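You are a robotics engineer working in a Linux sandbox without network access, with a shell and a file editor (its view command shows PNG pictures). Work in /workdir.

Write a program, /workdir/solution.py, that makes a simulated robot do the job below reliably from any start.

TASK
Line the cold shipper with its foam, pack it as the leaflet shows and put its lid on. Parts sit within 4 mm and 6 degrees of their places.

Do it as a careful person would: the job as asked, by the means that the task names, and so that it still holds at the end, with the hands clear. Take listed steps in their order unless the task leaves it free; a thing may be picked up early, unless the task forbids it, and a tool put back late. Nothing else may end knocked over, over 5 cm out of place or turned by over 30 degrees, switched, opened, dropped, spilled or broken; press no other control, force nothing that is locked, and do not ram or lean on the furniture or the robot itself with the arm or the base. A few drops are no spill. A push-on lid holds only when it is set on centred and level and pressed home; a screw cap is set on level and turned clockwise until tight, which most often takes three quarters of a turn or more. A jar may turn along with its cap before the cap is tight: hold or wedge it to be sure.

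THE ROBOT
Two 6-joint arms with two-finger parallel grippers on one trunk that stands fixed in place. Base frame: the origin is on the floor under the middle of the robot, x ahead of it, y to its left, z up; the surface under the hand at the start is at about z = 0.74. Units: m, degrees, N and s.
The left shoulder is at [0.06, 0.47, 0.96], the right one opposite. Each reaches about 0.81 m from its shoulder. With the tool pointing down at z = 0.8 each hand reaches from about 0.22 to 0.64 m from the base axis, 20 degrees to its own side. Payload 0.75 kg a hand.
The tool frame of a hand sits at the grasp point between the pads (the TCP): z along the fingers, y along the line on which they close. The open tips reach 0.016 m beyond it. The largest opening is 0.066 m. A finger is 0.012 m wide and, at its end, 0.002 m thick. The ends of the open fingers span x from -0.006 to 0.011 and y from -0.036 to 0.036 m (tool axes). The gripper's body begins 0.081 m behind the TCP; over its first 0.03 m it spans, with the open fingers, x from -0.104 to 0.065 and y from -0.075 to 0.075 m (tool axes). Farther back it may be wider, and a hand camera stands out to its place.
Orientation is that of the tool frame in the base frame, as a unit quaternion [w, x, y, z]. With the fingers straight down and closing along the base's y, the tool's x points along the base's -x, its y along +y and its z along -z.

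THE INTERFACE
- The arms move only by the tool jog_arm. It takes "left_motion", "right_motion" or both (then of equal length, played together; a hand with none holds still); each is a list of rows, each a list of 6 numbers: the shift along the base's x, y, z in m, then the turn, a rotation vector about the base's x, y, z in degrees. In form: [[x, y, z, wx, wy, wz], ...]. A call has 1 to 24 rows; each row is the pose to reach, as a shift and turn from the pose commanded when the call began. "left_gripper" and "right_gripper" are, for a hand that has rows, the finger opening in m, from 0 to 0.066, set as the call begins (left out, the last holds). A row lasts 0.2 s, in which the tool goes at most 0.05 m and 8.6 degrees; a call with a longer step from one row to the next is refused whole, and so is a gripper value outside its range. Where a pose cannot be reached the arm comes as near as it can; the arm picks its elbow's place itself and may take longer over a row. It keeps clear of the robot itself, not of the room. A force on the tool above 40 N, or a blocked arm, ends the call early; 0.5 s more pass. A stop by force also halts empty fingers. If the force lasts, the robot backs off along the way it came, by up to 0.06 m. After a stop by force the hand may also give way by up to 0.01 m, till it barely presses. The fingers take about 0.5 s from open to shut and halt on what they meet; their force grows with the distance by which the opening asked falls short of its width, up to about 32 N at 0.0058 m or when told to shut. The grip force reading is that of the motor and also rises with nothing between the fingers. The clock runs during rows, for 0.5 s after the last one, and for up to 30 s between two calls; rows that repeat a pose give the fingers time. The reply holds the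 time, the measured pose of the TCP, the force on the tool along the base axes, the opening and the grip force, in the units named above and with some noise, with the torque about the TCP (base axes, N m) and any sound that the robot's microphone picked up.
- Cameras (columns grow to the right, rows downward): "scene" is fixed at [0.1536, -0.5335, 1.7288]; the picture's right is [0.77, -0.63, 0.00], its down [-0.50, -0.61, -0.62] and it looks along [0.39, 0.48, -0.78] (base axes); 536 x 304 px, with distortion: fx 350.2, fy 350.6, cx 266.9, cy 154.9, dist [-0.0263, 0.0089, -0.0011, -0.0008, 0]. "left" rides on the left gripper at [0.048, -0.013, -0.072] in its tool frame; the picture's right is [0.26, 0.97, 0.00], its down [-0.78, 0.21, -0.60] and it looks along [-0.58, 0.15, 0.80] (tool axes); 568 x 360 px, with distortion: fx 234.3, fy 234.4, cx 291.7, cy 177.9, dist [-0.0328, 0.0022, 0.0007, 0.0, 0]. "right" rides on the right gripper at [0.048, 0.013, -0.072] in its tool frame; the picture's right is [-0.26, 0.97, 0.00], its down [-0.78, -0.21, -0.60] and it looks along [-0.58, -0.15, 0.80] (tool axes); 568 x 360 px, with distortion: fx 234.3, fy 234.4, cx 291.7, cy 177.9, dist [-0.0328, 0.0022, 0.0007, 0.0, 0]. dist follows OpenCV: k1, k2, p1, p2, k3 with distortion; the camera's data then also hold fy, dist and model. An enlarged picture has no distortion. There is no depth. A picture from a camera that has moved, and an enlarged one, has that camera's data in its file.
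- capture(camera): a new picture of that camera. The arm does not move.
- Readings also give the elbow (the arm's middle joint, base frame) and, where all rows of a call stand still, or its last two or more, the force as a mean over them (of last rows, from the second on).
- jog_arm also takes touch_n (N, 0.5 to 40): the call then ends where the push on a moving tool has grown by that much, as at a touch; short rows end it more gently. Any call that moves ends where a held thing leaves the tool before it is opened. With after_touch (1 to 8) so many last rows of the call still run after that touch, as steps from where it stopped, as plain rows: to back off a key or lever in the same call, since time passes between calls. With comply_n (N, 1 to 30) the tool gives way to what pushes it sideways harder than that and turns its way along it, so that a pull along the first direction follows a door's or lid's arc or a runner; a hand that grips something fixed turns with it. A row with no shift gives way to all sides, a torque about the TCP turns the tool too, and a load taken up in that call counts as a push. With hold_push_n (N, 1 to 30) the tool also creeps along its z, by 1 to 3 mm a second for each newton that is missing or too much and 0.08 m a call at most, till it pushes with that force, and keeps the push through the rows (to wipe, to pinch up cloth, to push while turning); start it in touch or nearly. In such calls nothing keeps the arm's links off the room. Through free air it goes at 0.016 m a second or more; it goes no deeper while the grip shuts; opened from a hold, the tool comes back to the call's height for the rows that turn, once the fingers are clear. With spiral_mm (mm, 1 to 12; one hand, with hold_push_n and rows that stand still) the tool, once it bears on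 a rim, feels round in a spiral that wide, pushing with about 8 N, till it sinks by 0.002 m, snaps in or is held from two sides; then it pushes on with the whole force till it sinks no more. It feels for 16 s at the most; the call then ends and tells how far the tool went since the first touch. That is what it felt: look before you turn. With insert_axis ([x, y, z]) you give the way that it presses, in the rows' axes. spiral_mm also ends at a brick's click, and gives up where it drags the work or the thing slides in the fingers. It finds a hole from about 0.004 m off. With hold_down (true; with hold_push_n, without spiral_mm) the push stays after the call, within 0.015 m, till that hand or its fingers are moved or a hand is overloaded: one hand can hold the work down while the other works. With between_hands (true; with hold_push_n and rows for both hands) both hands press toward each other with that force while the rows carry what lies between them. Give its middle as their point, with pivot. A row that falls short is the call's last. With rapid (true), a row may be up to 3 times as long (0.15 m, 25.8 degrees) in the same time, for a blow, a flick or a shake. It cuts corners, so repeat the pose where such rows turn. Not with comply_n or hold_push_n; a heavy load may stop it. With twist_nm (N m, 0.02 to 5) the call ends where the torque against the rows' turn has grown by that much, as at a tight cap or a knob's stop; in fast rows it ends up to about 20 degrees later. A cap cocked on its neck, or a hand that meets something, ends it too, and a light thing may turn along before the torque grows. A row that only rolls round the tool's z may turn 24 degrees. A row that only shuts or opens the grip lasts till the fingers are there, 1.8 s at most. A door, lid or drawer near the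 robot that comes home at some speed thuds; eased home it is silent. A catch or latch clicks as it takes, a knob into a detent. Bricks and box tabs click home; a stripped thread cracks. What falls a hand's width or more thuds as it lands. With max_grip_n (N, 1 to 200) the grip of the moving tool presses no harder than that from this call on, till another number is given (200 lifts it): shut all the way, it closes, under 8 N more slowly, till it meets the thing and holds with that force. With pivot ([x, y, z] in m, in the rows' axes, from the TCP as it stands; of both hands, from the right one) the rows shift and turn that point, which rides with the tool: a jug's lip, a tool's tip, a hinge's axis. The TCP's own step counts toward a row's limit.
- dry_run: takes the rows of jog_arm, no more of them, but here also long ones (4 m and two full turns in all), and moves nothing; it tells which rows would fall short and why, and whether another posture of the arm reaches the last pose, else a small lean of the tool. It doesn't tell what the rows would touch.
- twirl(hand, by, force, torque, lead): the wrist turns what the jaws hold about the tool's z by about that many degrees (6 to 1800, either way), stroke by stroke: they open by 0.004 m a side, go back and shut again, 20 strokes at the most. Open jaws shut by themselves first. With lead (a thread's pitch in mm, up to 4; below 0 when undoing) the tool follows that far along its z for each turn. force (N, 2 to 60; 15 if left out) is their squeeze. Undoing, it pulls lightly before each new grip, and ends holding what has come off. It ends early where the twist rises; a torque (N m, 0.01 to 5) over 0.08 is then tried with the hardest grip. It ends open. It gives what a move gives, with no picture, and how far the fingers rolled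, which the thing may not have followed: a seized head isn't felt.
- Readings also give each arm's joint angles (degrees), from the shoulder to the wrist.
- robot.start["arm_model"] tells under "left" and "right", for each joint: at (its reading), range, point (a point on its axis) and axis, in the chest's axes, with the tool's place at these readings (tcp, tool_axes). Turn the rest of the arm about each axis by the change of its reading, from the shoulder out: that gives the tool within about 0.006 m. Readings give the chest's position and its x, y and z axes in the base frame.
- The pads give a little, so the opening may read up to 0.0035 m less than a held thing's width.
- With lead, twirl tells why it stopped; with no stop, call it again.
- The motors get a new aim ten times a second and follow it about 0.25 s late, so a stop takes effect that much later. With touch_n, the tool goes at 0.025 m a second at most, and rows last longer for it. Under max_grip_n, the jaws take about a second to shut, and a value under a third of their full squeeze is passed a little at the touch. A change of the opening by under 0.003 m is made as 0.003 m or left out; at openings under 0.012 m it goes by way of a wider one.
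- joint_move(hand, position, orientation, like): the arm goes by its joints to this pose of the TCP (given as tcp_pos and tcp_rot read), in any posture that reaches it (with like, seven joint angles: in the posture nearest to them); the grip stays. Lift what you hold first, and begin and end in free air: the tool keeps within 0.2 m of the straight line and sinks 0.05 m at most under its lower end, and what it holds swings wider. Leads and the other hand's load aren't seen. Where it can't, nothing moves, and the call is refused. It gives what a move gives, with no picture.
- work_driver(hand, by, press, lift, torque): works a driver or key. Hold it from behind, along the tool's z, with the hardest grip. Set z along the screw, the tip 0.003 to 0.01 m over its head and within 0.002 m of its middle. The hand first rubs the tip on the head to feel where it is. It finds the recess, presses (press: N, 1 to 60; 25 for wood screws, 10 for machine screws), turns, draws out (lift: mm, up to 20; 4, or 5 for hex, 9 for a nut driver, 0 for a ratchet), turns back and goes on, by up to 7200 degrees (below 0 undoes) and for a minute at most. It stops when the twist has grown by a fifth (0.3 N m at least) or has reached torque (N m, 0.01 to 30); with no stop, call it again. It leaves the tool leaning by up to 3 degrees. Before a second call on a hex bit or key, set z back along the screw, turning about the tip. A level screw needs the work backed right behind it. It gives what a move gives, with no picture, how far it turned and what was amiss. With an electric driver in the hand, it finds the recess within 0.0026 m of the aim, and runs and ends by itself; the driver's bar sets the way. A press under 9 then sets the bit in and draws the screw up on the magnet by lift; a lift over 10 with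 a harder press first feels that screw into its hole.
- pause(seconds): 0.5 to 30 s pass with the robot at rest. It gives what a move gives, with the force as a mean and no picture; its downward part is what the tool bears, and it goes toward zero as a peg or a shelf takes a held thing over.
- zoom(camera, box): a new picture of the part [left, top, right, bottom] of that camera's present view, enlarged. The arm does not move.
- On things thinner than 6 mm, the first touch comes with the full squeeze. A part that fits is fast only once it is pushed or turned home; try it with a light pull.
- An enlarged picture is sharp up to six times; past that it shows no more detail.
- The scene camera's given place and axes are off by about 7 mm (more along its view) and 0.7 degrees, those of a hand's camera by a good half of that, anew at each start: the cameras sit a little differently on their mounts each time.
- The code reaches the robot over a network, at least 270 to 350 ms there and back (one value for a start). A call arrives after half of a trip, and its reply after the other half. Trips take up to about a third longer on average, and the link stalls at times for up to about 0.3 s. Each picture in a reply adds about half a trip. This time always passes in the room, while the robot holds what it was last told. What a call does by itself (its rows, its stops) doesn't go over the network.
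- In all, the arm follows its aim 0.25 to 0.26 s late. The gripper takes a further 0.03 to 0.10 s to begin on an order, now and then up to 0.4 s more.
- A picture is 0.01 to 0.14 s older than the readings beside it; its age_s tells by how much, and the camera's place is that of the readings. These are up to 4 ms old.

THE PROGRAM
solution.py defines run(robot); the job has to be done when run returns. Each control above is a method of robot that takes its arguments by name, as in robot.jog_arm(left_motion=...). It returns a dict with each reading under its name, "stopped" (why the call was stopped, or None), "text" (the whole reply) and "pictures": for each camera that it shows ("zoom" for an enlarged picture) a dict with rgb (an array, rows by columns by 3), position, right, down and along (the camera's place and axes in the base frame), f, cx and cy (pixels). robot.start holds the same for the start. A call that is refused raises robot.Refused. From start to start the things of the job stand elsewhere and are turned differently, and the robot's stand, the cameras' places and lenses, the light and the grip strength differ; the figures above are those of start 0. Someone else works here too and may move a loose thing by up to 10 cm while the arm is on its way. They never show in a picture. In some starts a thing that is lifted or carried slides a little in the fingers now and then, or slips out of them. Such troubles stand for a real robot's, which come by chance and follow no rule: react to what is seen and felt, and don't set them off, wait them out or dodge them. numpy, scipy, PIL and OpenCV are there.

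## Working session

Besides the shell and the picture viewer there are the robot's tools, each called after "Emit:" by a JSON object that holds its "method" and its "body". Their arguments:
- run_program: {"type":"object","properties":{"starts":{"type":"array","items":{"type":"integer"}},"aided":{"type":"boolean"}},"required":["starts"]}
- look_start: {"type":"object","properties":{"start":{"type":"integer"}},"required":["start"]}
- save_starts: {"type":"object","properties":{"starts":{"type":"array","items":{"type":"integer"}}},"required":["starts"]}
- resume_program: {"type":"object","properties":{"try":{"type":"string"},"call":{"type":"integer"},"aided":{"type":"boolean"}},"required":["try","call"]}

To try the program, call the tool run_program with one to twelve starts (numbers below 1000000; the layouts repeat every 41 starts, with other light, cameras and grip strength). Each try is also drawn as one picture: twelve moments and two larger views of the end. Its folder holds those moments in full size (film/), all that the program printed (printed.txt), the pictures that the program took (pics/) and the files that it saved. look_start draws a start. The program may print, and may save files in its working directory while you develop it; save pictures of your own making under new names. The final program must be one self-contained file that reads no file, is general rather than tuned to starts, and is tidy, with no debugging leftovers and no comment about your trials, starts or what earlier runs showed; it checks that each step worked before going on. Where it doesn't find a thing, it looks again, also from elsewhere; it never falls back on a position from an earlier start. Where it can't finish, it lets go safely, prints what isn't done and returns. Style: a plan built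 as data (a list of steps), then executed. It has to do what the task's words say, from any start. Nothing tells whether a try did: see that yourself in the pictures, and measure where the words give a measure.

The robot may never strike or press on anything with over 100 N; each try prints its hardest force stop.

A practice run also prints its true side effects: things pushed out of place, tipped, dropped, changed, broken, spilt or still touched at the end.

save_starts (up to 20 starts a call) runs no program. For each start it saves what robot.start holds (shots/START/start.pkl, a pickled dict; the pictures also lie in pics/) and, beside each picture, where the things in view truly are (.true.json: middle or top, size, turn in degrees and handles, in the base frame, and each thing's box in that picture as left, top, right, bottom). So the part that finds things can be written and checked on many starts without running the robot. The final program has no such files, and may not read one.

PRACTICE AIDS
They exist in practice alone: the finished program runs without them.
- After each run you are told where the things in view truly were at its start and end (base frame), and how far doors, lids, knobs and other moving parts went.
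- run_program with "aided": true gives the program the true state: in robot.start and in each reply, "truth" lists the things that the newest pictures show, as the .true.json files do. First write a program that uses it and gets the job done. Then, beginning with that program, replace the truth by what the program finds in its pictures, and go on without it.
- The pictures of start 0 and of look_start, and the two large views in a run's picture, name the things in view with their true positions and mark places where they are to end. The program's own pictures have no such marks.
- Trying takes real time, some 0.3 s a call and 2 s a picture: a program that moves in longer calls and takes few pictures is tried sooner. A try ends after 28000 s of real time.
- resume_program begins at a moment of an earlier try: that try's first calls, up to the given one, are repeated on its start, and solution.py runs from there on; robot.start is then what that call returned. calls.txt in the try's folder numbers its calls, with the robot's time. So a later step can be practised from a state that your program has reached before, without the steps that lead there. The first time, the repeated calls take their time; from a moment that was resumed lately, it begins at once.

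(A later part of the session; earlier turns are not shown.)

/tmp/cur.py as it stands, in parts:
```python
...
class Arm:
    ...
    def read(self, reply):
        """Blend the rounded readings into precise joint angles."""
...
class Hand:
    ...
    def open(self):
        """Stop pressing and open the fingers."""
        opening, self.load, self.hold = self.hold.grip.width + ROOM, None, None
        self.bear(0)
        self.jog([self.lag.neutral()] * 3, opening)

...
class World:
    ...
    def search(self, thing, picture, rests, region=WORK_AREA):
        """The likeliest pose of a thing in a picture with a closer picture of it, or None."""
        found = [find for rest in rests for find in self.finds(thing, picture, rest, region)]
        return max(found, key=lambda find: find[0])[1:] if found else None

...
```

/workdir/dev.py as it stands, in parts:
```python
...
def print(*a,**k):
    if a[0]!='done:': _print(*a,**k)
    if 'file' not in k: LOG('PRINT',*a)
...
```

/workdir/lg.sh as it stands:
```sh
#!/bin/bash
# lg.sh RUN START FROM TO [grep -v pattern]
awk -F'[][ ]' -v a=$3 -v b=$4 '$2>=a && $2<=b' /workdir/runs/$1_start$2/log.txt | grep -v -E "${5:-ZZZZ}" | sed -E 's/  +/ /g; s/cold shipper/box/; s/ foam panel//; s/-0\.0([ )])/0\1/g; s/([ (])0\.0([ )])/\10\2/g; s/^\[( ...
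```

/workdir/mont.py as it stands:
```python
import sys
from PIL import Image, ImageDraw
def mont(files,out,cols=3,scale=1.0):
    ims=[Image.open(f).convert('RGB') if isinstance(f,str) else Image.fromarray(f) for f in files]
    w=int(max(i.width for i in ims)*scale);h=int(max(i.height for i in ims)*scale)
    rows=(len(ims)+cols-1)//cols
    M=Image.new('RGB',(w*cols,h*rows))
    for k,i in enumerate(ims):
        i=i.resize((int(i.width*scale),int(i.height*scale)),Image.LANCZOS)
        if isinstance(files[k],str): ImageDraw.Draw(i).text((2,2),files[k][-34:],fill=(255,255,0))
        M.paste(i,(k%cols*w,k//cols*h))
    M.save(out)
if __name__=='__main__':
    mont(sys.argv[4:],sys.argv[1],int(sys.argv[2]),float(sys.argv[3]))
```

```bash
cd /workdir && ./lg.sh 031 102 159 230 "fit (ice|pesto|shipper lid|foam floor)"
```

```text
159 fit box [l79, s80, r81] q0.95 w0.93 s96 z2.5 d(-0.1 0.4 0 0 0 -0.1) err(3.6 1.2 0) yaw 0.3 tilt 0.0/0
159 mem co:95/229 fo:93/167 lo:96/51 lo:87/81
159 PLACED long est(-0.1 -59.8 64.1) yaw 0 tilt 0.4 true(-0.6 -60.1 64.0) yaw 0 tilt 0
159 GRASP short left (0.436 0.366 0.831) head -90 lean 0 w18
161 glide l (436 366 892) by (73 311 -1) miss (0.2 0 0.2 0.2 -0.3 -0.3) F (6 -2 -2) w65.5
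163 fit rack [l82, r83] q0.91 w0.85 s61 z2.5 d(0.1 0.1 0 0 0 0) 
163 mem ra:95/228 sh:83/65 sh:49/28
166 fit box [s84, l85, r86] q0.92 w0.90 s93 z2.2 d(0.6 -0.4 0 0 0 -0.1) err(5.0 0.8 0) yaw 0.1 tilt 0.0/0
166 mem co:90/130 fo:91/79 lo:95/40 lo:89/59
167 glide l (436 366 867) by (1 -1 -25) miss (1.0 -0.7 0.1 0.1 0.1 0.3) F (2 -0 3) w43.7
168 glide l (436 366 857) by (1 -1 -10) miss (0.3 -0.6 0.7 0.1 0.1 0.3) F (1 1 3) w43.7
169 glide l (436 366 831) by (0 -1 -25) miss (0.2 -0.3 1.1 -0.4 -0.2 -0.1) F (0 0 2) w43.7
170 fit rack [l87] q0.96 w0.96 s36 z1.5 d(0 0.0 0 0 0.0 0) 
170 mem ra:98/99 sh:88/56
172 glide l (435 366 855) by (0 0 25) miss (0.1 -0.2 0.7 0 0.1 -0.1) F (0 0 -5) w9.4
173 glide l (435 366 964) by (0 0 110) miss (-2.5 -0.2 -0.3 -0.1 -0.1 -0.1) F (-0 -1 -4) w9.4
174 glide l (436 145 964) by (-1 -222 -0) miss (-1.0 0.4 -0.9 0.1 -0.3 -0.1) F (-9 8 -3) w9.4
175 glide r (290 -110 1000) by (0 119 -1) miss (-0.5 0.5 0.6 0 -0.3 -0.1) F (-4 -8 -3) w65.9
178 fit box [l88, s89, r90] q0.91 w0.90 s102 z1.9 d(-0.3 -0.1 0 0.0 0 0.2) err(4.5 0.8 0) yaw 0.3 tilt 0.0/0
178 mem co:91/163 fo:88/274 lo:88/41 lo:94/65
178 fit short [l88, s89, r90] q0.63 w0.45 s45 z7.5 d(-0.1 2.3 1.3 1.6 0.2 -0.4) sq-0.03 err(6.2 0.9 0.4) yaw 0.3 tilt 0.9/0
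178 fit short [l88, s89, r90] q0.69 w0.50 s45 z4.7 d(2.0 -1.9 1.5 -2.7 -1.5 -1.2) sq-0.44 err(5.1 0.2 1.2) yaw -0.4 tilt 3.6/0
178 REL est(104.6 -1.7 183.4) yaw -1.0 tilt 0.9 true(102.5 -0.4 183.0) yaw -1 tilt 0
179 glide l (435 145 948) by (-3 1 -16) miss (0.7 0.9 0.9 0.1 0.1 0.2) F (11 -9 0) w9.4
182 fit box [l91, s92, r93] q0.91 w0.90 s100 z2.4 d(0.4 -0.3 0 0 0 0) err(4.4 0.9 0) yaw 0.3 tilt 0.0/0
182 mem co:91/171 fo:89/241 lo:88/40 lo:93/62
182 fit short [l91, s92, r93] q0.72 w0.49 s48 z3.0 d(-0.8 0.8 -0.2 0.5 0.3 -0.2) sq-0.04 err(6.9 1.1 -0.2) yaw -0.2 tilt 0.5/1
182 fit short [l91, s92, r93] q0.72 w0.48 s48 z1.4 d(-1.0 1.7 -0.7 1.0 0.4 -0.1) sq-0.04 err(7.2 1.4 -0.7) yaw -0.1 tilt 1.0/1
182 REL est(100.3 0.1 165.8) yaw -0.4 tilt 0.5 true(97.7 1.2 166.0) yaw 0 tilt 1
183 glide l (436 145 945) by (1 0 -2) miss (-0.3 -0.2 -0.3 0 0.2 -0.2) F (-9 7 -2) w9.4
184 glide l (436 145 925) by (-0 -0 -20) miss (-0.2 -0.2 1.4 -0.1 0 0) F (-2 -0 2) w9.4
185 glide l (440 146 862) by (4 1 -62) miss (0.6 1.3 -0.6 -0.2 0.1 0.1) F (-1 -1 3) w9.4
188 fit box [l94, s95, r96] q0.93 w0.92 s96 z2.4 d(0.1 0 0.0 0 0 0) err(4.4 0.9 0) yaw 0.3 tilt 0.0/0
188 mem co:91/183 fo:91/206 lo:91/38 lo:97/51
188 fit short [l94, s95, r96] q0.89 w0.67 s39 z2.8 d(-0.7 -0.5 0.4 -0.3 0.4 0.3) sq-0.04 err(4.0 1.8 0.5) yaw 0.6 tilt 0.4/2
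188 REL est(103.4 -0.1 81.5) yaw 0.3 tilt 0.4 true(103.4 -0.7 81.0) yaw 0 tilt 2
189 glide l (440 146 858) by (2 1 -4) miss (1.0 0.5 1.2 -0.2 -0.1 -0.2) F (2 -2 2) w9.4
190 glide l (440 146 858) by (1 0 1) miss (1.2 0 0.7 -0.1 -0.2 -0.1) F (2 -3 -4) w9.4
191 glide l (440 146 858) by (1 -0 1) miss (-1.0 0.7 -1.7 -0.1 0.2 0.1) F (-2 0 -4) w9.4
192 glide l (440 146 858) by (-1 1 -2) miss (-0.6 0.5 -0.4 -0.1 0.3 0.1) F (9 -8 -2) w9.4
193 glide l (440 146 841) by (-1 1 -17) miss (-0.8 0.6 -2.8 0.1 0.2 0.3) F (-0 -1 6) w9.4
196 fit box [l97, s98, r99] q0.93 w0.92 s91 z3.0 d(0.3 -0.4 0 0 0 -0.3) err(4.8 1.5 0) yaw 0 tilt 0.0/0
196 mem co:94/185 fo:90/199 lo:98/37 lo:95/57
196 fit short [l97, s98, r99] q0.80 w0.80 s36 z1.7 d(-0.9 -0.1 -0.4 -0.1 0.6 -0.1) sq-0.04 err(4.3 1.3 0.9) yaw 0 tilt 0.5/1
196 REL est(105.4 0.4 63.9) yaw -0.1 tilt 0.5 true(105.9 0.5 63.0) yaw 0 tilt 1
198 glide l (439 146 895) by (0 0 51) miss (-0.8 0.2 1.0 -0.2 -0.1 0) F (0 -1 -6) w44.1
201 fit box [l100, s101, r102] q0.42 w0.16 s43 z2.2 BAD d(1.2 0 0 0 0 -0.1) err(-7.1 -3.1 0) yaw 0 tilt 0.0/0
201 fit box [l100, s101, r102] q0.71 w0.64 s73 z3.5 d(14.0 0 0 0 0 0) err(5.0 1.1 0) yaw 0 tilt 0.0/0
201 mem co:91/180 fo:61/241 lo:85/43 lo:91/70 sh:16/47 UNSEEN short
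203 fit box [s104] q0.86 w0.85 s33 z0.9 d(18.6 2.1 0 0 0 -0.2) err(5.0 0.8 0) yaw -0.2 tilt 0.0/0
203 mem co:94/84 fo:76/110 lo:93/21 lo:96/25
203 fit box [s104] q0.87 w0.85 s33 z3.1 d(-11.8 6.0 0 0 0 29.7) err(4.9 0.8 0) yaw -0.3 tilt 0.0/0
203 mem co:95/83 fo:77/107 lo:85/21 lo:97/24
203 fit box [s104] q0.88 w0.87 s34 z3.1 d(8.3 3.2 0 0 0 -30.2) err(4.7 1.0 0) yaw -0.2 tilt 0.0/0
203 mem co:95/85 fo:78/107 lo:94/21 lo:97/25
203 search box 103 (0.353 0.117) 19
203 fit box [s104] q0.86 w0.85 s33 z0.6 d(0.3 -0.4 0 0.0 0 0.1) err(5.1 0.8 0) yaw -0.1 tilt 0.0/0
203 mem co:92/83 fo:78/107 lo:87/21 lo:96/24
203 fit box [l100, s101, r102, s104] q0.75 w0.69 s105 z3.1 d(0.1 0.3 0 0 0.0 0) err(5.0 1.1 0) yaw 0 tilt 0.0/0
203 mem co:92/263 fo:65/361 lo:88/65 lo:92/94 sh:15/46 UNSEEN short
203 fit box [l100, s101, r102, s104] q0.75 w0.68 s106 z3.2 d(0.1 0.3 0 0.0 0 0.1) err(5.0 1.1 0) yaw 0 tilt 0.0/0
203 mem co:93/263 fo:64/363 lo:89/66 lo:92/93 sh:15/48 UNSEEN short
203 fit short [l100, s101, r102, s104] q0.41 w0.42 s14 z4.0 BAD d(-2.0 0.3 -15.8 6.2 1.4 -0.6) err(39.4 14.3 12.5) yaw -0.7 tilt 6.8/90
203 PRINT trouble: the short is not where it was
204 glide l (441 145 899) by (0 0 6) miss (0.3 -0.3 0.3 0.1 0.1 0) F (0 0 -5) w44.1
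206 glide l (440 145 957) by (0 0 58) miss (-1.2 0.4 -0.6 0 0.2 -0.1) F (1 -0 -4) w44.1
208 glide l (240 700 1020) by (-201 555 62) miss (1.8 -0.1 0.4 0 0.0 0.1) F (-3 -5 -4) w44.1
211 glide r (240 -700 1020) by (-50 -589 21) miss (0.2 0.7 0.7 -0.4 0.3 -0.3) F (-4 5 -4) w65.9
212 fit box [s105] q0.79 w0.65 s36 z1.8 d(0 0 0 0 0.0 0) err(5.0 1.1 0) yaw 0 tilt 0.0/0
212 mem co:89/49 fo:65/71 lo:98/13 lo:83/21
212 fit rack [s105] q0.96 w0.96 s45 z2.9 d(0 0.1 0 0 0.0 0) 
212 mem ra:96/217 sh:93/37
213 fit short [s106] q0.28 w0.30 s6 z2.6 BAD d(0.9 1.3 -0.1 -1.1 0.1 0.1) err(41.4 15.1 28.9) yaw 0.1 tilt 1.1/90
213 fit short [s106] q0.86 w0.82 s15 z1.8 d(0.7 1.3 -0.3 -13.4 1.3 0.1) err(31.7 12.5 27.4) yaw 0.2 tilt 13.5/90
214 glide l (300 200 1050) by (61 -500 30) miss (-0.7 0.3 0.4 -0.4 -0.2 0) F (-5 5 -3) w44.1
215 fit box [l107] q0.73 w0.66 s28 z1.3 d(0 -0.1 0 0 0.0 0) err(4.4 0.4 0) yaw 0 tilt 0.0/0
215 mem co:79/51 fo:74/88 lo:94/19 lo:84/17 sh:7/17 UNSEEN short
215 fit rack [l107] q0.84 w0.79 s29 z2.0 d(0 0.0 0 0 0 0) 
215 mem ra:86/109 sh:71/29
216 glide r (300 -200 1050) by (60 501 31) miss (-0.4 0.8 -0.1 0.1 0.2 0.2) F (-5 -6 -4) w65.9
217 fit box [r108] q0.89 w0.89 s14 z2.1 d(0.2 0.2 0 0.0 0 0) err(4.9 0.8 0) yaw 0 tilt 0.0/0
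217 mem co:91/19 fo:82/9 lo:85/4
217 GRASP short left (0.430 0.144 0.845) head -71 lean 14 w18
218 glide l (430 144 917) by (130 -56 -134) miss (0.9 0.2 -0.1 0.1 -0.4 0) F (-7 6 0) w65.9
220 fit box [l109, s110] q0.81 w0.78 s55 z4.6 d(0.3 -0.4 0 0 0 0) err(5.0 0.5 0) yaw -0.1 tilt 0.0/0
220 mem co:94/94 fo:71/157 lo:91/24 lo:93/45 sh:45/31
223 fit box [s111, l112, r113] q0.80 w0.76 s59 z3.4 d(0.1 0.4 0 0 0.0 -0.1) err(5.0 0.9 0) yaw -0.1 tilt 0.0/0
223 mem co:88/72 fo:59/90 lo:91/11 lo:90/40 sh:48/32
223 fit box [s111, l112, r113] q0.80 w0.76 s59 z3.2 d(0.1 0.4 0 0 0.0 -0.1) err(5.0 0.9 0) yaw -0.2 tilt 0.0/0
223 mem co:88/72 fo:59/90 lo:91/11 lo:90/40 sh:47/32
224 glide l (432 144 891) by (4 0 -24) miss (0.4 0.1 0.1 0.1 -0.2 0) F (0 -1 3) w44.1
225 glide l (432 144 881) by (0 0 -10) miss (-1.6 0 -0.5 -0.1 0.2 0.1) F (1 -0 2) w44.1
226 glide l (432 144 844) by (-2 0 -37) miss (0.1 -0.2 0.5 0.1 0 0.4) F (1 -0 4) w44.1
227 fit box [l114] q0.44 w0.38 s14 z1.7 BAD d(0.8 0 0 0 0 0.2) err(6.0 1.1 0) yaw -0.1 tilt 0.0/0
229 fit box [l115, s116] q0.74 w0.66 s51 z3.4 d(-0.4 0.2 0 0 0 0.3) err(4.9 0.9 0) yaw 0 tilt 0.0/0
229 mem co:95/95 fo:57/144 lo:95/29 lo:97/52 sh:5/35 UNSEEN short
229 fit box [l115, s116] q0.74 w0.67 s51 z3.4 d(-0.4 0.3 0 0 0 0.3) err(4.9 1.0 0) yaw -0.1 tilt 0.0/0
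229 mem co:95/95 fo:57/144 lo:96/30 lo:97/53 sh:4/34 UNSEEN short
229 fit short [l115, s116] q0.64 w0.66 s9 z1.6 d(-0.6 2.8 5.3 -4.0 -0.5 -0.3) err(26.2 9.7 30.9) yaw -0.3 tilt 18.1/90
229 PRINT trouble: the short is not where it was
230 glide l (430 144 906) by (0 0 62) miss (-0.7 0.3 0.3 0 0.1 -0.3) F (1 -0 -5) w44.1
```

```bash
cd /workdir && d=runs/031_start102/v; python3 mont.py m.png 3 0.9 $d/097.jpg $d/098.jpg $d/099.jpg $d/100.jpg $d/101.jpg $d/102.jpg; ls runs/031_start102/pics | sed -n 95,106p
```

```text
115_zoom.json
115_zoom.png
117_left.json
117_left.png
118_zoom.json
118_zoom.png
119_zoom.json
119_zoom.png
124_left.json
124_left.png
125_zoom.json
125_zoom.png
```

View /workdir/m.png

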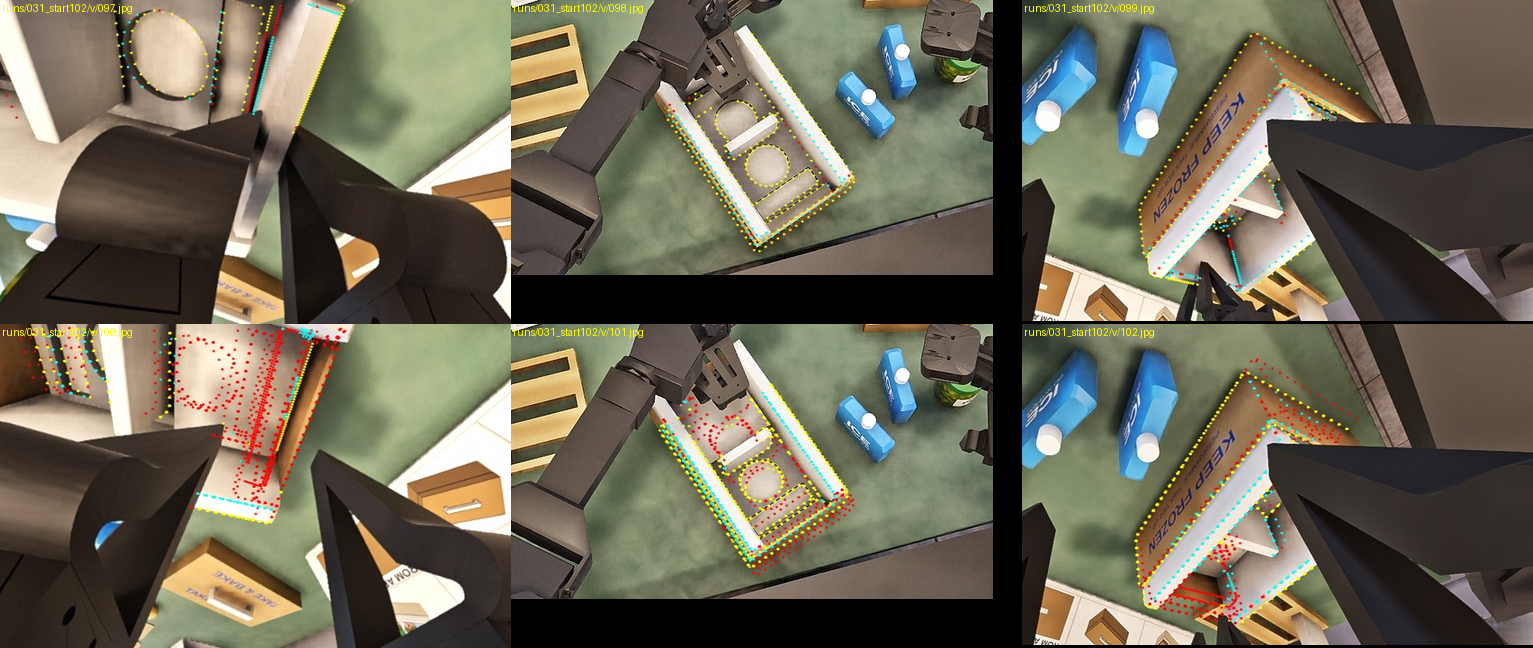

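```bash
cd /workdir && cat > a_rls.py <<'EOF'
import glob,re,numpy as np
rows=[]
for f in sorted(glob.glob('runs/0[1-9]*_start*/log.txt')):
    L=open(f).read().split('\n')
    for i,l in enumerate(L):
        if 'PLACED' in l and 'panel' in l or ('trouble' in l and 'panel is not where' in l):
            j=i
            while j>0 and ' REL ' not in L[j]: j-=1
            if i-j>30: continue
            k=j
            while ' glide ' not in L[k]: k-=1
            g=[x for x in L[j:i] if ' glide ' in x]
            fit=[x for x in L[j:i] if 'fit cold' in x and 'BAD' not in x]
            if not g or not fit: continue
            n=lambda s:[float(v) for v in re.findall(r'-?\d+\.?\d*',s.split(']',1)[1])]
            a=n(L[k]); b=n(g[0]); d=[float(v) for v in re.search(r' d\(([^)]*)\)',fit[0]).group(1).split()]
            gi=i
            while 'GRASP' not in L[gi]: gi-=1
            lean=re.search(r'lean (\d+)',L[gi]).group(1)
            rows.append((b[2]-b[5],a[2]-a[8],np.hypot(d[0],d[1]),f[5:-8],'short' if 'short' in l else 'long',lean,L[j].split('REL')[1],L[k].split('miss')[1]))
print(len(rows),np.percentile([r[0] for r in rows],[0,5,25,50,75,95,100]))
for r in sorted(rows)[:14]: print(r)
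print()
for r in sorted(rows,key=lambda r:-r[2])[:10]: print(r)
EOF
python3 a_rls.py | cut -c1-230
```

```text
330 [841. 843. 844. 846. 853. 864. 930.]
(841.0, 842.7, np.float64(0.3605551275463989), '020_start21', 'short', '0', ' est(-105.4 -0.3 63.1) yaw 0.1 tilt 0.5 true(-106.1 -2.3 63.0) yaw 0 tilt 0', ' (-0.0 0.7 -1.7 0.3 0.1 -0.1) F (1 -0 6) w9.6')
(841.0, 843.5, np.float64(0.282842712474619), '019_start5', 'short', '20', ' est(107.2 -0.2 63.7) yaw -0.3 tilt 0.2 true(107.1 -0.6 63.0) yaw 0 tilt 0', ' (0.1 1.5 -2.5 0.2 0.1 0.3) F (-1 1 4) w9.4')
(842.0, 842.0, np.float64(0.3), '019_start5', 'short', '0', ' est(-103.1 0.2 63.1) yaw 0.3 tilt 0.2 true(-103.1 0.4 63.0) yaw 1 tilt 0', ' (-0.0 1.1 -1.0 0.0 0.0 -0.1) F (1 -2 6) w9.4')
(842.0, 842.5, np.float64(11.045361017187261), '019_start16', 'short', '30', ' est(104.3 -0.7 64.5) yaw -0.0 tilt 0.6 true(104.4 0.1 63.0) yaw -1 tilt 1', ' (0.4 -1.6 -2.5 -0.0 -0.4 -0.4) F (-6 5 6) w9.5')
(842.0, 842.6, np.float64(0.6082762530298219), '031_start111', 'long', '10', ' est(-0.0 -58.4 63.6) yaw 0.2 tilt 0.9 true(0.6 -59.8 63.0) yaw 0 tilt 0', ' (-0.4 0.1 -2.6 0.1 0.2 -0.1) F (-0 0 5) w9.8')
(842.0, 843.0, np.float64(2.9832867780352594), '019_start23', 'long', '20', ' est(0.6 -60.8 64.3) yaw 0.1 tilt 0.1 true(0.4 -60.5 63.0) yaw 0 tilt 0', ' (-0.7 0.6 -3.0 0.2 0.0 0.0) F (2 0 5) w9.6')
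(842.0, 843.2, np.float64(0.1), '027_start54', 'short', '0', ' est(105.2 -1.5 63.3) yaw -0.4 tilt 0.7 true(104.2 -1.5 63.0) yaw 0 tilt 0', ' (-0.9 0.3 -2.2 0.1 0.2 0.1) F (-1 -0 6) w9.5')
(842.0, 843.2, np.float64(0.31622776601683794), '025_start11', 'long', '0', ' est(0.6 59.2 62.9) yaw 0.1 tilt 0.3 true(0.9 59.1 63.0) yaw 0 tilt 0', ' (-0.8 0.1 -2.2 0.0 -0.1 -0.2) F (2 -2 7) w10.0')
(842.0, 843.3, np.float64(0.0), '025_start0', 'short', '0', ' est(-105.2 0.5 63.4) yaw 0.0 tilt 0.8 true(-104.9 1.2 63.0) yaw 0 tilt 1', ' (-0.4 0.3 -2.3 -0.0 0.3 -0.2) F (0 -2 6) w9.5')
(842.0, 843.5, np.float64(1.104536101718726), '027_start67', 'long', '10', ' est(0.2 -59.3 63.5) yaw -0.4 tilt 0.3 true(-0.8 -59.0 63.0) yaw -1 tilt 0', ' (0.0 0.1 -2.5 0.3 0.0 0.2) F (0 -0 7) w10.3')
(842.0, 843.9, np.float64(0.1), '021_start29', 'long', '0', ' est(0.9 59.0 63.1) yaw -0.2 tilt 0.2 true(0.0 58.5 63.0) yaw 0 tilt 1', ' (-0.6 0.3 -1.9 -0.0 0.1 0.1) F (2 -1 5) w10.1')
(842.0, 844.1, np.float64(0.1414213562373095), '027_start50', 'long', '0', ' est(-0.5 58.6 63.0) yaw 0.0 tilt 0.2 true(-0.9 58.2 63.0) yaw 0 tilt 0', ' (0.5 0.6 -2.1 0.4 -0.0 -0.0) F (-0 -1 6) w9.9')
(842.0, 844.3, np.float64(0.223606797749979), '031_start111', 'long', '0', ' est(0.1 59.4 63.3) yaw 0.2 tilt 0.4 true(0.4 59.5 63.0) yaw 1 tilt 1', ' (0.1 -0.2 -2.3 0.2 0.3 -0.2) F (0 -2 6) w9.9')
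(842.0, 844.5, np.float64(0.1), '025_start1', 'short', '0', ' est(105.1 -0.8 63.3) yaw 0.2 tilt 0.2 true(105.4 -1.7 63.0) yaw 0 tilt 1', ' (-0.7 0.2 -2.5 0.1 0.2 0.0) F (-3 4 6) w9.8')

(844.0, 843.8, np.float64(14.0), '031_start102', 'short', '0', ' est(105.4 0.4 63.9) yaw -0.1 tilt 0.5 true(105.9 0.5 63.0) yaw 0 tilt 1', ' (-0.8 0.6 -2.8 0.1 0.2 0.3) F (-0 -1 6) w9.4')
(842.0, 842.5, np.float64(11.045361017187261), '019_start16', 'short', '30', ' est(104.3 -0.7 64.5) yaw -0.0 tilt 0.6 true(104.4 0.1 63.0) yaw -1 tilt 1', ' (0.4 -1.6 -2.5 -0.0 -0.4 -0.4) F (-6 5 6) w9.5')
(861.0, 861.0, np.float64(4.617358552246078), '017_start11', 'long', '20', ' est(-0.5 58.9 79.9) yaw -0.1 tilt 0.4 true(-1.3 59.0 80.0) yaw 0 tilt 0', ' (0.5 -0.2 1.0 0.2 -0.4 -0.1) F (-2 1 2) w10.4')
(862.0, 862.1, np.float64(4.414748010928823), '017_start1', 'long', '0', ' est(-1.4 59.0 81.9) yaw 0.3 tilt 0.7 true(-0.1 59.1 82.0) yaw 0 tilt 0', ' (0.0 0.6 -0.1 -0.0 0.1 -0.3) F (1 -1 2) w10.4')
(864.0, 863.1, np.float64(3.5510561809129406), '014_start6', 'long', '0', ' est(-4.2 -59.6 80.0) yaw -0.5 tilt 1.3 true(0.2 -61.1 82.0) yaw 0 tilt 2', ' (-0.1 -0.6 -0.1 -0.2 -0.2 -0.1) F (-1 0 -5) w9.8')
(863.0, 863.2, np.float64(3.014962686336267), '017_start15', 'long', '20', ' est(-0.8 -59.5 81.6) yaw 0.3 tilt 0.3 true(-0.5 -60.1 82.0) yaw 0 tilt 0', ' (0.2 1.3 -0.2 0.1 0.2 -0.1) F (0 -2 4) w9.4')
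(842.0, 843.0, np.float64(2.9832867780352594), '019_start23', 'long', '20', ' est(0.6 -60.8 64.3) yaw 0.1 tilt 0.1 true(0.4 -60.5 63.0) yaw 0 tilt 0', ' (-0.7 0.6 -3.0 0.2 0.0 0.0) F (2 0 5) w9.6')
(845.0, 842.9, np.float64(2.8), '019_start13', 'long', '30', ' est(-0.0 -60.7 63.2) yaw 0.0 tilt 0.3 true(-0.0 -61.4 64.0) yaw 0 tilt 0', ' (-1.3 0.7 -1.9 0.3 0.1 -0.0) F (-2 2 2) w9.9')
(861.0, 861.4, np.float64(2.5179356624028344), '017_start11', 'long', '10', ' est(-0.3 -59.5 81.7) yaw 0.6 tilt 0.4 true(-0.0 -59.5 81.0) yaw 0 tilt 0', ' (0.2 -0.7 -0.4 0.1 -0.2 -0.3) F (2 -1 3) w10.2')
(862.0, 861.4, np.float64(2.459674775249769), '017_start10', 'long', '0', ' est(-0.4 -59.7 81.7) yaw 0.1 tilt 0.2 true(1.1 -60.0 83.0) yaw 1 tilt 1', ' (0.0 -0.4 -0.4 -0.1 -0.0 -0.0) F (1 -1 3) w9.9')
```

```bash
cd /workdir && cat src/h_search.py; sed -n 1,203p src/g_track.py; cat t_find.py
```

```text
# ---------------------------------------------------------------- searching by colour

def sketch(thing, eye, among=None, count=28):
    """Points on a thing and just beside it, their materials, and weights of opposite signs."""
    to = thing.middle() - eye
    steps = np.linspace(-1.1, 1.1, count) * thing.radius()
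    rays = to + grid(steps, steps) @ np.linalg.svd(to[None])[2][1:]
    depth, material, _, owner = thing.belief.cast(eye, rays, among)
    inside = np.isin(owner, [member.number for member in thing.family()])
    away, nearest = ndimage.distance_transform_edt(~inside.reshape(count, count), None, True, True)
    nearest = np.ravel_multi_index(nearest, (count, count), "clip").ravel()
    beside = (owner == 0) & (away.ravel() < 2.1)
    points, material = eye + depth[nearest, None] * rays, material[nearest]
    share = inside / np.sqrt(np.bincount(material, inside)[material] + 1)
    weight = share / max(share.sum(), 1e-9) - 0.7 * beside / max(beside.sum(), 20)
    used = inside | beside
    return points[used], material[used], weight[used]


def likeness(thing, picture):
    """How well the colours of a picture bear out a thing where it is believed to be."""
    points, material, weight = sketch(thing, picture.camera.world()[:3, 3])
    pixels = picture.project(points)
    weight = weight * picture.contains(pixels)
    return picture.chances(pixels, material) @ weight / max(weight[weight > 0].sum(), 1e-9)


def likely_poses(thing, picture, region, rest, heading, count=12):
    """The bench poses in a region at which a picture best shows the colours of a thing."""
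    eye = picture.camera.world()[:3, 3]
    cell = 0.3 * (eye[2] - TABLE)
    steps = np.arange(-cell / 2, cell / 2, thing.radius() / 11)
    shifts = grid(steps, steps, [0])
    period = 2 * np.pi / len(thing.kind.turns) if rest[2, 2] > 0.9 else 2 * np.pi
    yaws = heading + np.arange(-period / 2, period / 2 - DEG, 15 * DEG)
    thing.local = rest
    height = TABLE + thing.middle()[2]
    materials = list({solid.material for member in thing.family() for solid in member.solids})
    found = [np.zeros((0, 4))]
    for x, y in grid(*(np.arange(low, high, cell) + cell / 2 for low, high in region)):
        anchors = picture.project(np.r_[[(0, 0, 0)], shifts] + (x, y, height))
        around = anchors[1:, None, None] + grid([-3, 0, 3], [-3, 0, 3])[:, None]
        seen = picture.chances(around, materials).max((1, 2)) > 0.6
        seen &= picture.contains(anchors[1:])
        for yaw in yaws if seen.any() else ():
            thing.local = flat(x, y, yaw) @ rest
            points, material, weight = sketch(thing, eye, thing.family())
            pixels = picture.project(points) + (anchors[1:][seen] - anchors[0])[:, None]
            chances = np.where(picture.contains(pixels), picture.chances(pixels, material), 0.3)
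            found.append(np.c_[chances @ weight, shifts[seen] + (x, y, yaw)])
    found, poses = np.concatenate(found), []
    while len(poses) < count and len(found := found[found[:, 0] > 0.25]):
        _, x, y, yaw = found[found[:, 0].argmax()]
        poses.append(flat(x, y, yaw) @ rest)
        found = found[(np.hypot(*(found[:, 1:3] - (x, y)).T) > 0.3 * thing.radius())
                      | (np.abs(wrap(found[:, 3] - yaw, period)) > 20 * DEG)]
    return poses


class Bench:
    """Where the bench top is, and where other things than those of the job stand on it."""

    CELL = 0.008
    AXES = np.arange(0.1, 1.0, CELL), np.arange(-0.72, 0.72, CELL)

    def __init__(self):
        self.cells = grid(*self.AXES, [TABLE])
        self.bare, self.covered = np.zeros([2] + [len(axis) for axis in self.AXES])

    def add(self, picture, all_known):
        eye, pixels = picture.camera.world()[:3, 3], picture.project(self.cells)
        seen = np.flatnonzero(picture.contains(pixels))
        seen = seen[picture.camera.belief.cast(eye, self.cells[seen] - eye)[3] == 0]
        bare, dark = (picture.chances(pixels[seen], material) for material in (BENCH, ROBOT))
        self.bare.flat[seen] = np.maximum(self.bare.flat[seen], bare)
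        self.covered.flat[seen] += all_known * (1 - bare - dark)

    def index(self, points):
        return (points[..., :2] - self.cells[0, :2]) / self.CELL

    def hull(self, points):
        corners = cv2.convexHull(np.rint(16 * self.index(points)[:, ::-1]).astype(np.int32))
        return cv2.fillConvexPoly(np.zeros(self.bare.shape, np.uint8), corners, 1, shift=4) > 0

    def distance(self, mask, points):
        """How far points lie outside the cells of a mask; below zero inside it."""
        signed = ndimage.distance_transform_edt(~mask) - ndimage.distance_transform_edt(mask)
        signed = self.CELL * (signed - np.sign(signed) / 2)
        return ndimage.map_coordinates(signed, np.moveaxis(self.index(points), -1, 0), order=1,
                                       mode="nearest")

    def margins(self, points, things):
        """How far points are from the bench's edge, from the things, and from anything else."""
        bare = ndimage.binary_opening(self.bare > 0.6, iterations=2)
        labels, _ = ndimage.label(bare)
        bare &= np.bincount(labels.ravel())[labels] > 100
        taken = np.any([self.hull(thing.points()) for thing in things], 0)
        top = self.hull(self.cells[(bare | taken).ravel()])
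        clutter = top & (self.covered > 0.6) & (self.bare < 0.2)
        clutter = ndimage.binary_opening(clutter, iterations=2)
        clutter[0] = True
        return [self.distance(mask, points) for mask in (~top, taken, clutter)]


# ---------------------------------------------------------------- fitting shapes to edges

class Outline:
    """Points on the edges of some frames that a picture should show."""

    def __init__(self, belief, frames, picture):
        self.picture = picture
        camera = picture.camera.world()
        eye, R, f = camera[:3, 3], camera[:3, :3], picture.f[0]
        points, along, owner = self.sample(frames, eye, f)
        local, along = (points - eye) @ R, along @ R
        depth = np.maximum(local[:, 2], 1e-3)
        plane = local[:, :2] / depth[:, None]
        tangent = along[:, :2] - plane * along[:, 2:]
        seen = (depth > 0.02) & picture.contains(picture.pixels(np.clip(plane, -9, 9)), 4)
        seen = np.flatnonzero(seen & (np.linalg.norm(tangent, axis=1) > 0.15))
        across = unit(tangent) @ [[0, 1], [-1, 0]]

        steps = np.array([-2.2, -0.2, 0, 0.2, 2.2])[:, None, None] / f
        rays = np.insert((plane[seen] + steps * across[seen]).reshape(-1, 2), 2, 1, axis=1)
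        reach, material, normal, met = (
            a.reshape(5, len(seen), *a.shape[1:]) for a in belief.cast(eye, rays @ R.T))
        clear = (np.maximum(reach[1], reach[3]) > depth[seen] - 1.5 * MM) & (met.min(0) >= 0)
        clear &= (reach[2] > depth[seen] - 0.5 * MM) | (met[2] == 0)
        clear &= (material[0] == material[1]) & (material[3] == material[4])
        bold = material[1] != material[3]
        alone = np.minimum(np.sum(normal[0] * normal[1], 1), np.sum(normal[3] * normal[4], 1)) > 0.9
        fold = (np.sum(normal[1] * normal[3], 1) < 0.6) | (np.abs(reach[1] - reach[3]) > 0.02)
        chosen = clear & (bold | alone & fold & (material[1] != ROBOT))
        keep = seen[chosen]

        self.points, self.owner = points[keep], owner[keep]
        self.plane, self.across, self.bold = plane[keep], across[keep], bold[chosen]
        self.scale = f / depth[keep]
        self.sides = material[[1, 3]][:, chosen]
        self.behind = reach[[1, 3]][:, chosen] > depth[keep] + 4 * MM
        light = np.log(ALBEDO[material] * (1.6 + normal[..., 2]))
        self.brighter = (light[3] - light[1])[chosen]

        pull = np.c_[self.across, -np.sum(self.across * self.plane, 1)] @ R.T * self.scale[:, None]
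        wrench = np.c_[pull, np.cross(self.points, pull)]
        self.pull = pull
        self.jacobian = -wrench @ picture.camera.twists()
        for k, frame in enumerate(frames):
            mine = self.owner == k
            self.jacobian[mine] += wrench[mine] @ frame.twists()
            own = apply(np.linalg.inv(frame.shape()), self.points[mine])[:, frame.soft_axis]
            self.jacobian[mine, frame.slot.stop - 1] += own * (
                pull[mine] @ frame.world()[:3, frame.soft_axis])

    @staticmethod
    def sample(frames, eye, f):
        """Points every few pixels along the edges, their directions and their frames."""
        ends, owner = [], []
        for k, frame in enumerate(frames):
            shape = frame.shape()
            local_eye = apply(np.linalg.inv(shape), eye)
            for solid in frame.solids:
                if solid.exact:
                    ends.append(apply(shape, solid.edges(local_eye)))
                    owner += [k] * len(ends[-1])
        ends = np.concatenate(ends)
        away = np.linalg.norm(ends - eye, axis=2)
        span = f * np.linalg.norm(np.diff(unit(ends - eye), axis=1)[:, 0], axis=1)
        counts = (span / np.clip(span.sum() / 500, 2.5, 8) + 0.6).astype(int)
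        edge = np.repeat(np.arange(len(ends)), counts)
        share = (np.arange(len(edge)) - (np.cumsum(counts) - counts)[edge] + 0.5) / counts[edge]
        share = share * away[edge, 0] / (share * away[edge, 0] + (1 - share) * away[edge, 1])
        way = ends[edge, 1] - ends[edge, 0]
        return ends[edge, 0] + share[:, None] * way, unit(way), np.array(owner)[edge]

    def evidence(self, reach):
        """How much like its edge each step across looks, and where exactly that edge lies."""
        picture, steps = self.picture, np.arange(-reach - 3, reach + 4)
        across = self.across[:, None] / picture.f[0]
        line = self.plane[:, None] + steps[:, None] * across
        lines = [picture.pixels(line + k * across @ [[0, 1], [-1, 0]]) for k in (-1.5, 0, 1.5)]
        colour = np.mean([picture.colours(pixels) for pixels in lines], 0)
        change = (colour[:, 2:] - colour[:, :-2]) / 2
        slope = np.linalg.norm(change, axis=2)
        before, here, after = slope[:, 1:-3], slope[:, 2:-2], slope[:, 3:-1]
        place = steps[3:-3] + np.clip(
            0.5 * (after - before) / np.maximum(2 * here - before - after, 1e-6), -0.5, 0.5)
        level = 2.5 + 0.025 * colour[:, 3:-3].mean(2)
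        score = (here >= before) * (here > after) * here ** 2 / (here ** 2 + level ** 2)
        score *= 0.75 + 0.25 * np.minimum(here / (6 * level), 1)

        parts = [slice(0, -6), slice(6, None)], [slice(1, -5), slice(5, -1)]
        chance = [np.mean([picture.chances(pixels, side[:, None], 1) for pixels in lines], 0)
                  for side in self.sides]
        for k in (0, 1):
            fits = np.maximum(*(chance[k][:, part[k]] for part in parts))
            other = np.minimum(*(chance[1 - k][:, part[k]] for part in parts))
            vague = np.isin(self.sides[k], (BENCH, UNKNOWN, PESTO)) | self.behind[k] & self.bold
            fits = np.maximum(fits, vague[:, None] * 0.7 * (1 - other))
            score *= 0.08 + 0.92 * np.minimum(1.6 * fits, 1)
        grey = np.isin(self.sides, (FOAM, TRAY)).all(0) | ~self.bold
        wrong = change[:, 2:-2].sum(2) * self.brighter[:, None] < 0
        score[wrong & (grey & (np.abs(self.brighter) > 0.25))[:, None]] *= 0.3
        return score * picture.contains(lines[1][:, 3:-3]), place


def align(A, origin, score, place, weight, guesses, widths):
    """Slide each guess to the edges near it, ever more narrowly; return the best one."""
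    reach, rows = score.shape[1] // 2, np.arange(len(A))
    for width in widths:
        bell = np.exp(-0.5 * (np.arange(-int(3 * width) - 1, int(3 * width) + 2) / width) ** 2)
        mass = ndimage.convolve1d(score, bell, axis=1, mode="constant")
        sharp = ndimage.convolve1d(score ** 2, bell, axis=1, mode="constant")
        aim = ndimage.convolve1d(score ** 2 * place, bell, axis=1, mode="constant") / (sharp + 1e-9)
        mass[:, [0, -1]] = 0
        worth = np.log(0.15 + np.minimum(mass, 1))

        def cells(guesses):
            return np.clip(np.rint(guesses @ A.T - origin) + reach, 0, 2 * reach).astype(int)

        def best(guesses, count):
            merit = 2 * worth[rows, cells(guesses)] @ weight - 0.5 * np.sum(guesses ** 2, 1)
            return guesses[np.argsort(-merit)[:count]]

        guesses = best(guesses, 40)
        for _ in range(4):
            cell = cells(guesses)
            trust = weight * mass[rows, cell] / (mass[rows, cell] + 0.25) * 4 / max(width, 1)
            information = (trust[:, None] * A.T) @ A + np.eye(A.shape[1])
            pull = (trust * (aim[rows, cell] + origin)) @ A
            guesses = np.linalg.solve(information, pull[..., None])[..., 0]
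    return best(guesses, 1)[0]


class Fit:
    """The best match of some frames' edges to pictures, within what the belief allows."""

    def __init__(self, belief, frames, pictures, within=0.025):
        self.belief, self.frames, self.unseen = belief, frames, []
        self.quality = self.support = self.surprise = self.weakest = 0.0
        values, vectors = np.linalg.eigh(belief.cov)
        self.root = vectors * np.sqrt(np.maximum(values, 0))
        for turn in range(7):
            self.outlines = [Outline(belief, frames, picture) for picture in pictures]
            self.outlines = [o for o in self.outlines if len(o.points) >= 8]
            if not self.outlines:
                self.quality = self.support = 0.0
                break
            if self.improve(0 if turn else within) < (0.7 if turn else 0.3):
                break
        self.trial, belief.trial = belief.trial, np.zeros(len(belief.trial))

    def gather(self, name):
        return np.concatenate([getattr(outline, name) for outline in self.outlines])

    def improve(self, within):
        """One round of matching; returns how far it moved the edges, in pixels."""
        H, scale = self.gather("jacobian"), self.gather("scale")
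        U, sizes, Vt = np.linalg.svd(H @ self.root, full_matrices=False)
        rank = max(1, int(np.sum(sizes > 0.02)))
        A, self.basis = U[:, :rank] * sizes[:rank], self.root @ Vt[:rank].T
        origin = H @ self.belief.trial
        step = np.minimum(1, max(2, within * np.median(scale)) * np.sqrt(len(A)) / sizes[:rank])
        doubt = np.percentile(np.linalg.norm(A * step, axis=1), 90)
        reach = int(np.clip(3 * doubt + 5, 7, 90 if within else 12))
        score, place = (np.concatenate(a) for a in zip(*(o.evidence(reach) for o in self.outlines)))
        share = np.concatenate([np.where(o.bold, 1, 0.5) * min(0.5, 50 / len(o.bold))
                                for o in self.outlines])

        guess = np.linalg.lstsq(A, origin, rcond=None)[0][None]
        count = int(np.clip(60 * doubt ** 2, 200, 4000)) if within else 60
        others = guess + step * np.random.default_rng(0).normal(size=(count, rank))
        widths = [w for w in (12, 6, 3) if w <= reach / 4] + [1.6, 0.9]
        found = align(A, origin, score, place, share, np.r_[guess, others], widths)

        noise = 0.45 ** 2 + (0.3 * MM * scale) ** 2
        for _ in range(4):
            miss = place - (A @ found - origin)[:, None]
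            match = score * np.exp(-0.5 * miss ** 2 / (0.8 + 2 * noise[:, None]))
            self.match = match.max(1)
            aim = place[np.arange(len(A)), match.argmax(1)]
            trust = share * self.match / (self.match + 0.2) / noise
            self.information = (trust * A.T) @ A + np.eye(rank)
            found = np.linalg.solve(self.information, (trust * (aim + origin)) @ A)
        self.belief.trial = self.basis @ found

        weight, hits = np.where(self.gather("bold"), 1, 0.3), np.minimum(self.match / 0.5, 1)
        lacking = np.bincount(self.gather("owner"), weight * (0.4 - hits), len(self.frames))
        self.unseen = [frame for frame, lack in zip(self.frames, lacking) if lack > 3]
        share, matched = share * weight, share * weight * hits
        self.support, self.surprise = matched.sum(), np.linalg.norm(found)
        self.quality = self.support / share.sum() - 0.03 * max(self.surprise - 5, 0)
        facing = (unit(self.gather("pull")[:, :2]) @ [np.cos(AROUND), np.sin(AROUND)]) ** 4
        self.weakest = np.min((matched @ facing + 0.5) / (share @ facing + 0.5))
        return np.percentile(np.abs(A @ found - origin), 90)

    def good(self, quality=0.55):
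        """Most edges were found, and so were the edges of every direction."""
        return self.quality > quality and self.weakest > quality - 0.2 and self.support > 6

    def accept(self):
        gain = np.eye(len(self.information)) - np.linalg.inv(self.information)
        self.belief.trial = self.trial
        self.belief.commit(self.belief.cov - self.basis @ gain @ self.basis.T)

from lib import *
from multiprocessing import Pool
def job(s):
    st=pickle.load(open(f'shots/{s}/start.pkl','rb')); p=st['pictures']['scene']; b=Belief()
    cam=Frame(b,'scene',pose(p['position'],Rotation.from_matrix(np.c_[p['right'],p['down'],p['along']]).as_matrix()),spread(6,.6)); pic=Picture(p,cam); T=truth(s); out=f'{s}:'; t0=time.time()
    for kind in (RACK,PAD,SHIPPER,LID,BRICK,JAR):
        th=Thing(b,kind.name,kind)
        if kind is RACK:
            for n,at in RACK_SLOTS.items(): Thing(b,n,LONG if 'long' in n else SHORT).put(pose((at[0]*MM,at[1]*MM,0)),spread(0,0),th)
            tr=sorted([t for t in T if t['name']=='long foam panel'],key=lambda t:t['centre'])[:1]
        else: tr=[t for t in T if KIND.get(t['name']) is kind]
        th.show(); P=likely_poses(th,pic,((0.22,0.85),(-0.55,0.55)),np.eye(4)); th.show(False)
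        for t in tr:
            r=[i for i,Q in enumerate(P) if np.hypot(*(Q[:2,3]-t['centre'][:2]))<0.04 and abs(wrap(yaw_of(Q)-(t['yaw']+90*(kind is BRICK))*DEG,2*np.pi/len(kind.turns)))<22*DEG]
            out+=f' {kind.name.split()[-1][:4]} {r[0] if r else "XX"}'
    return out+' %.1fs'%(time.time()-t0)
for o in Pool(2).map(job,range(30)): print(o)
```

```bash
cd /workdir && cat >> a_rls.py <<'EOF'
print()
R=[r for r in rows if r[3]>='020']
for lean in sorted({r[5] for r in R}): 
    z=np.array([r[1] for r in R if r[5]==lean]); print(lean,len(z),np.percentile(z,[0,5,50,95,100]).round(1))
for run in sorted({r[3][:3] for r in R}):
    print(run,np.percentile([r[0]-r[1] for r in R if r[3][:3]==run],[0,5,50,95,100]).round(1))
EOF
python3 a_rls.py | tail -14; grep -l "panel has left\|left the tool" runs/0[2-3]*/printed.txt; for f in $(grep -l "has left\|left the tool" runs/0[1-3]*/log.txt); do echo $f $(grep "GRASP\|left the\|has left" $f | grep -B1 "PRINT.*left the\|PRINT.*has left\|TEXT.*left the" | grep GRASP | cut -c1-80); done
```

```text
(862.0, 861.4, np.float64(2.459674775249769), '017_start10', 'long', '0', ' est(-0.4 -59.7 81.7) yaw 0.1 tilt 0.2 true(1.1 -60.0 83.0) yaw 1 tilt 1', ' (0.0 -0.4 -0.4 -0.1 -0.0 -0.0) F (1 -1 3) w9.9')

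0 92 [842.7 843.5 845.1 850.3 855.2]
1 2 [845.  845.  845.2 845.4 845.4]
10 62 [842.6 844.2 846.6 851.4 929.9]
20 26 [845.7 846.4 847.5 850.  853.5]
30 28 [846.5 846.9 848.8 849.8 851.2]
40 4 [847.5 847.7 849.6 851.9 852.2]
9 1 [852.3 852.3 852.3 852.3 852.3]
020 [-2.9 -2.6 -1.1  0.3  0.8]
021 [-2.2 -2.1 -0.9  0.3  0.3]
025 [-3.4 -2.9 -1.2  0.   0.9]
027 [-5.  -2.5 -1.4  0.5  1.7]
031 [-3.7 -2.4 -0.9  1.2  3.4]
runs/020_start19/printed.txt
runs/025_start15/printed.txt
runs/025_start28/printed.txt
runs/027_start43/printed.txt
runs/027_start63/printed.txt
runs/029_start24/printed.txt
runs/031_start108/printed.txt
runs/031_start63/printed.txt
runs/016_start5/log.txt [355 572] GRASP pesto jar right (0.492 -0.260 0.816) head -3 lean 0 w54
runs/017_start5/log.txt [231 384] GRASP ice brick left (0.380 -0.080 0.833) head -75 lean 20 w17
runs/019_start7/log.txt [408 673] GRASP pesto jar right (0.374 -0.378 0.816) head -9 lean 0 w54
runs/020_start19/log.txt [174 289] GRASP short foam panel left (0.530 0.495 0.834) head 90 lean 30 w18
runs/021_start27/log.txt [266 463] GRASP cold shipper left (0.363 0.161 0.816) head -127 lean 0 w22
runs/025_start15/log.txt [352 584] GRASP pesto jar right (0.415 -0.314 0.816) head -12 lean 0 w54
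runs/025_start28/log.txt [377 602] GRASP pesto jar left (0.339 -0.083 0.816) head -63 lean 10 w54
runs/027_start43/log.txt [472 760] GRASP shipper lid right (0.548 -0.222 0.794) head 80 lean 20 w16
runs/027_start63/log.txt [291 451] GRASP ice brick right (0.353 -0.216 0.833) head 79 lean 0 w17 [414 653] GRASP pesto jar right (0.333 -0.465 0.816) head -14 lean 0 w54
runs/029_start24/log.txt [110 267] GRASP ice brick right (0.269 -0.173 0.759) head -37 lean 0 w17
runs/031_start108/log.txt [325 521] GRASP ice brick right (0.456 -0.155 0.804) head -17 lean 0 w22
runs/031_start63/log.txt [408 630] GRASP shipper lid right (0.538 -0.247 0.794) head 65 lean 10 w16
```

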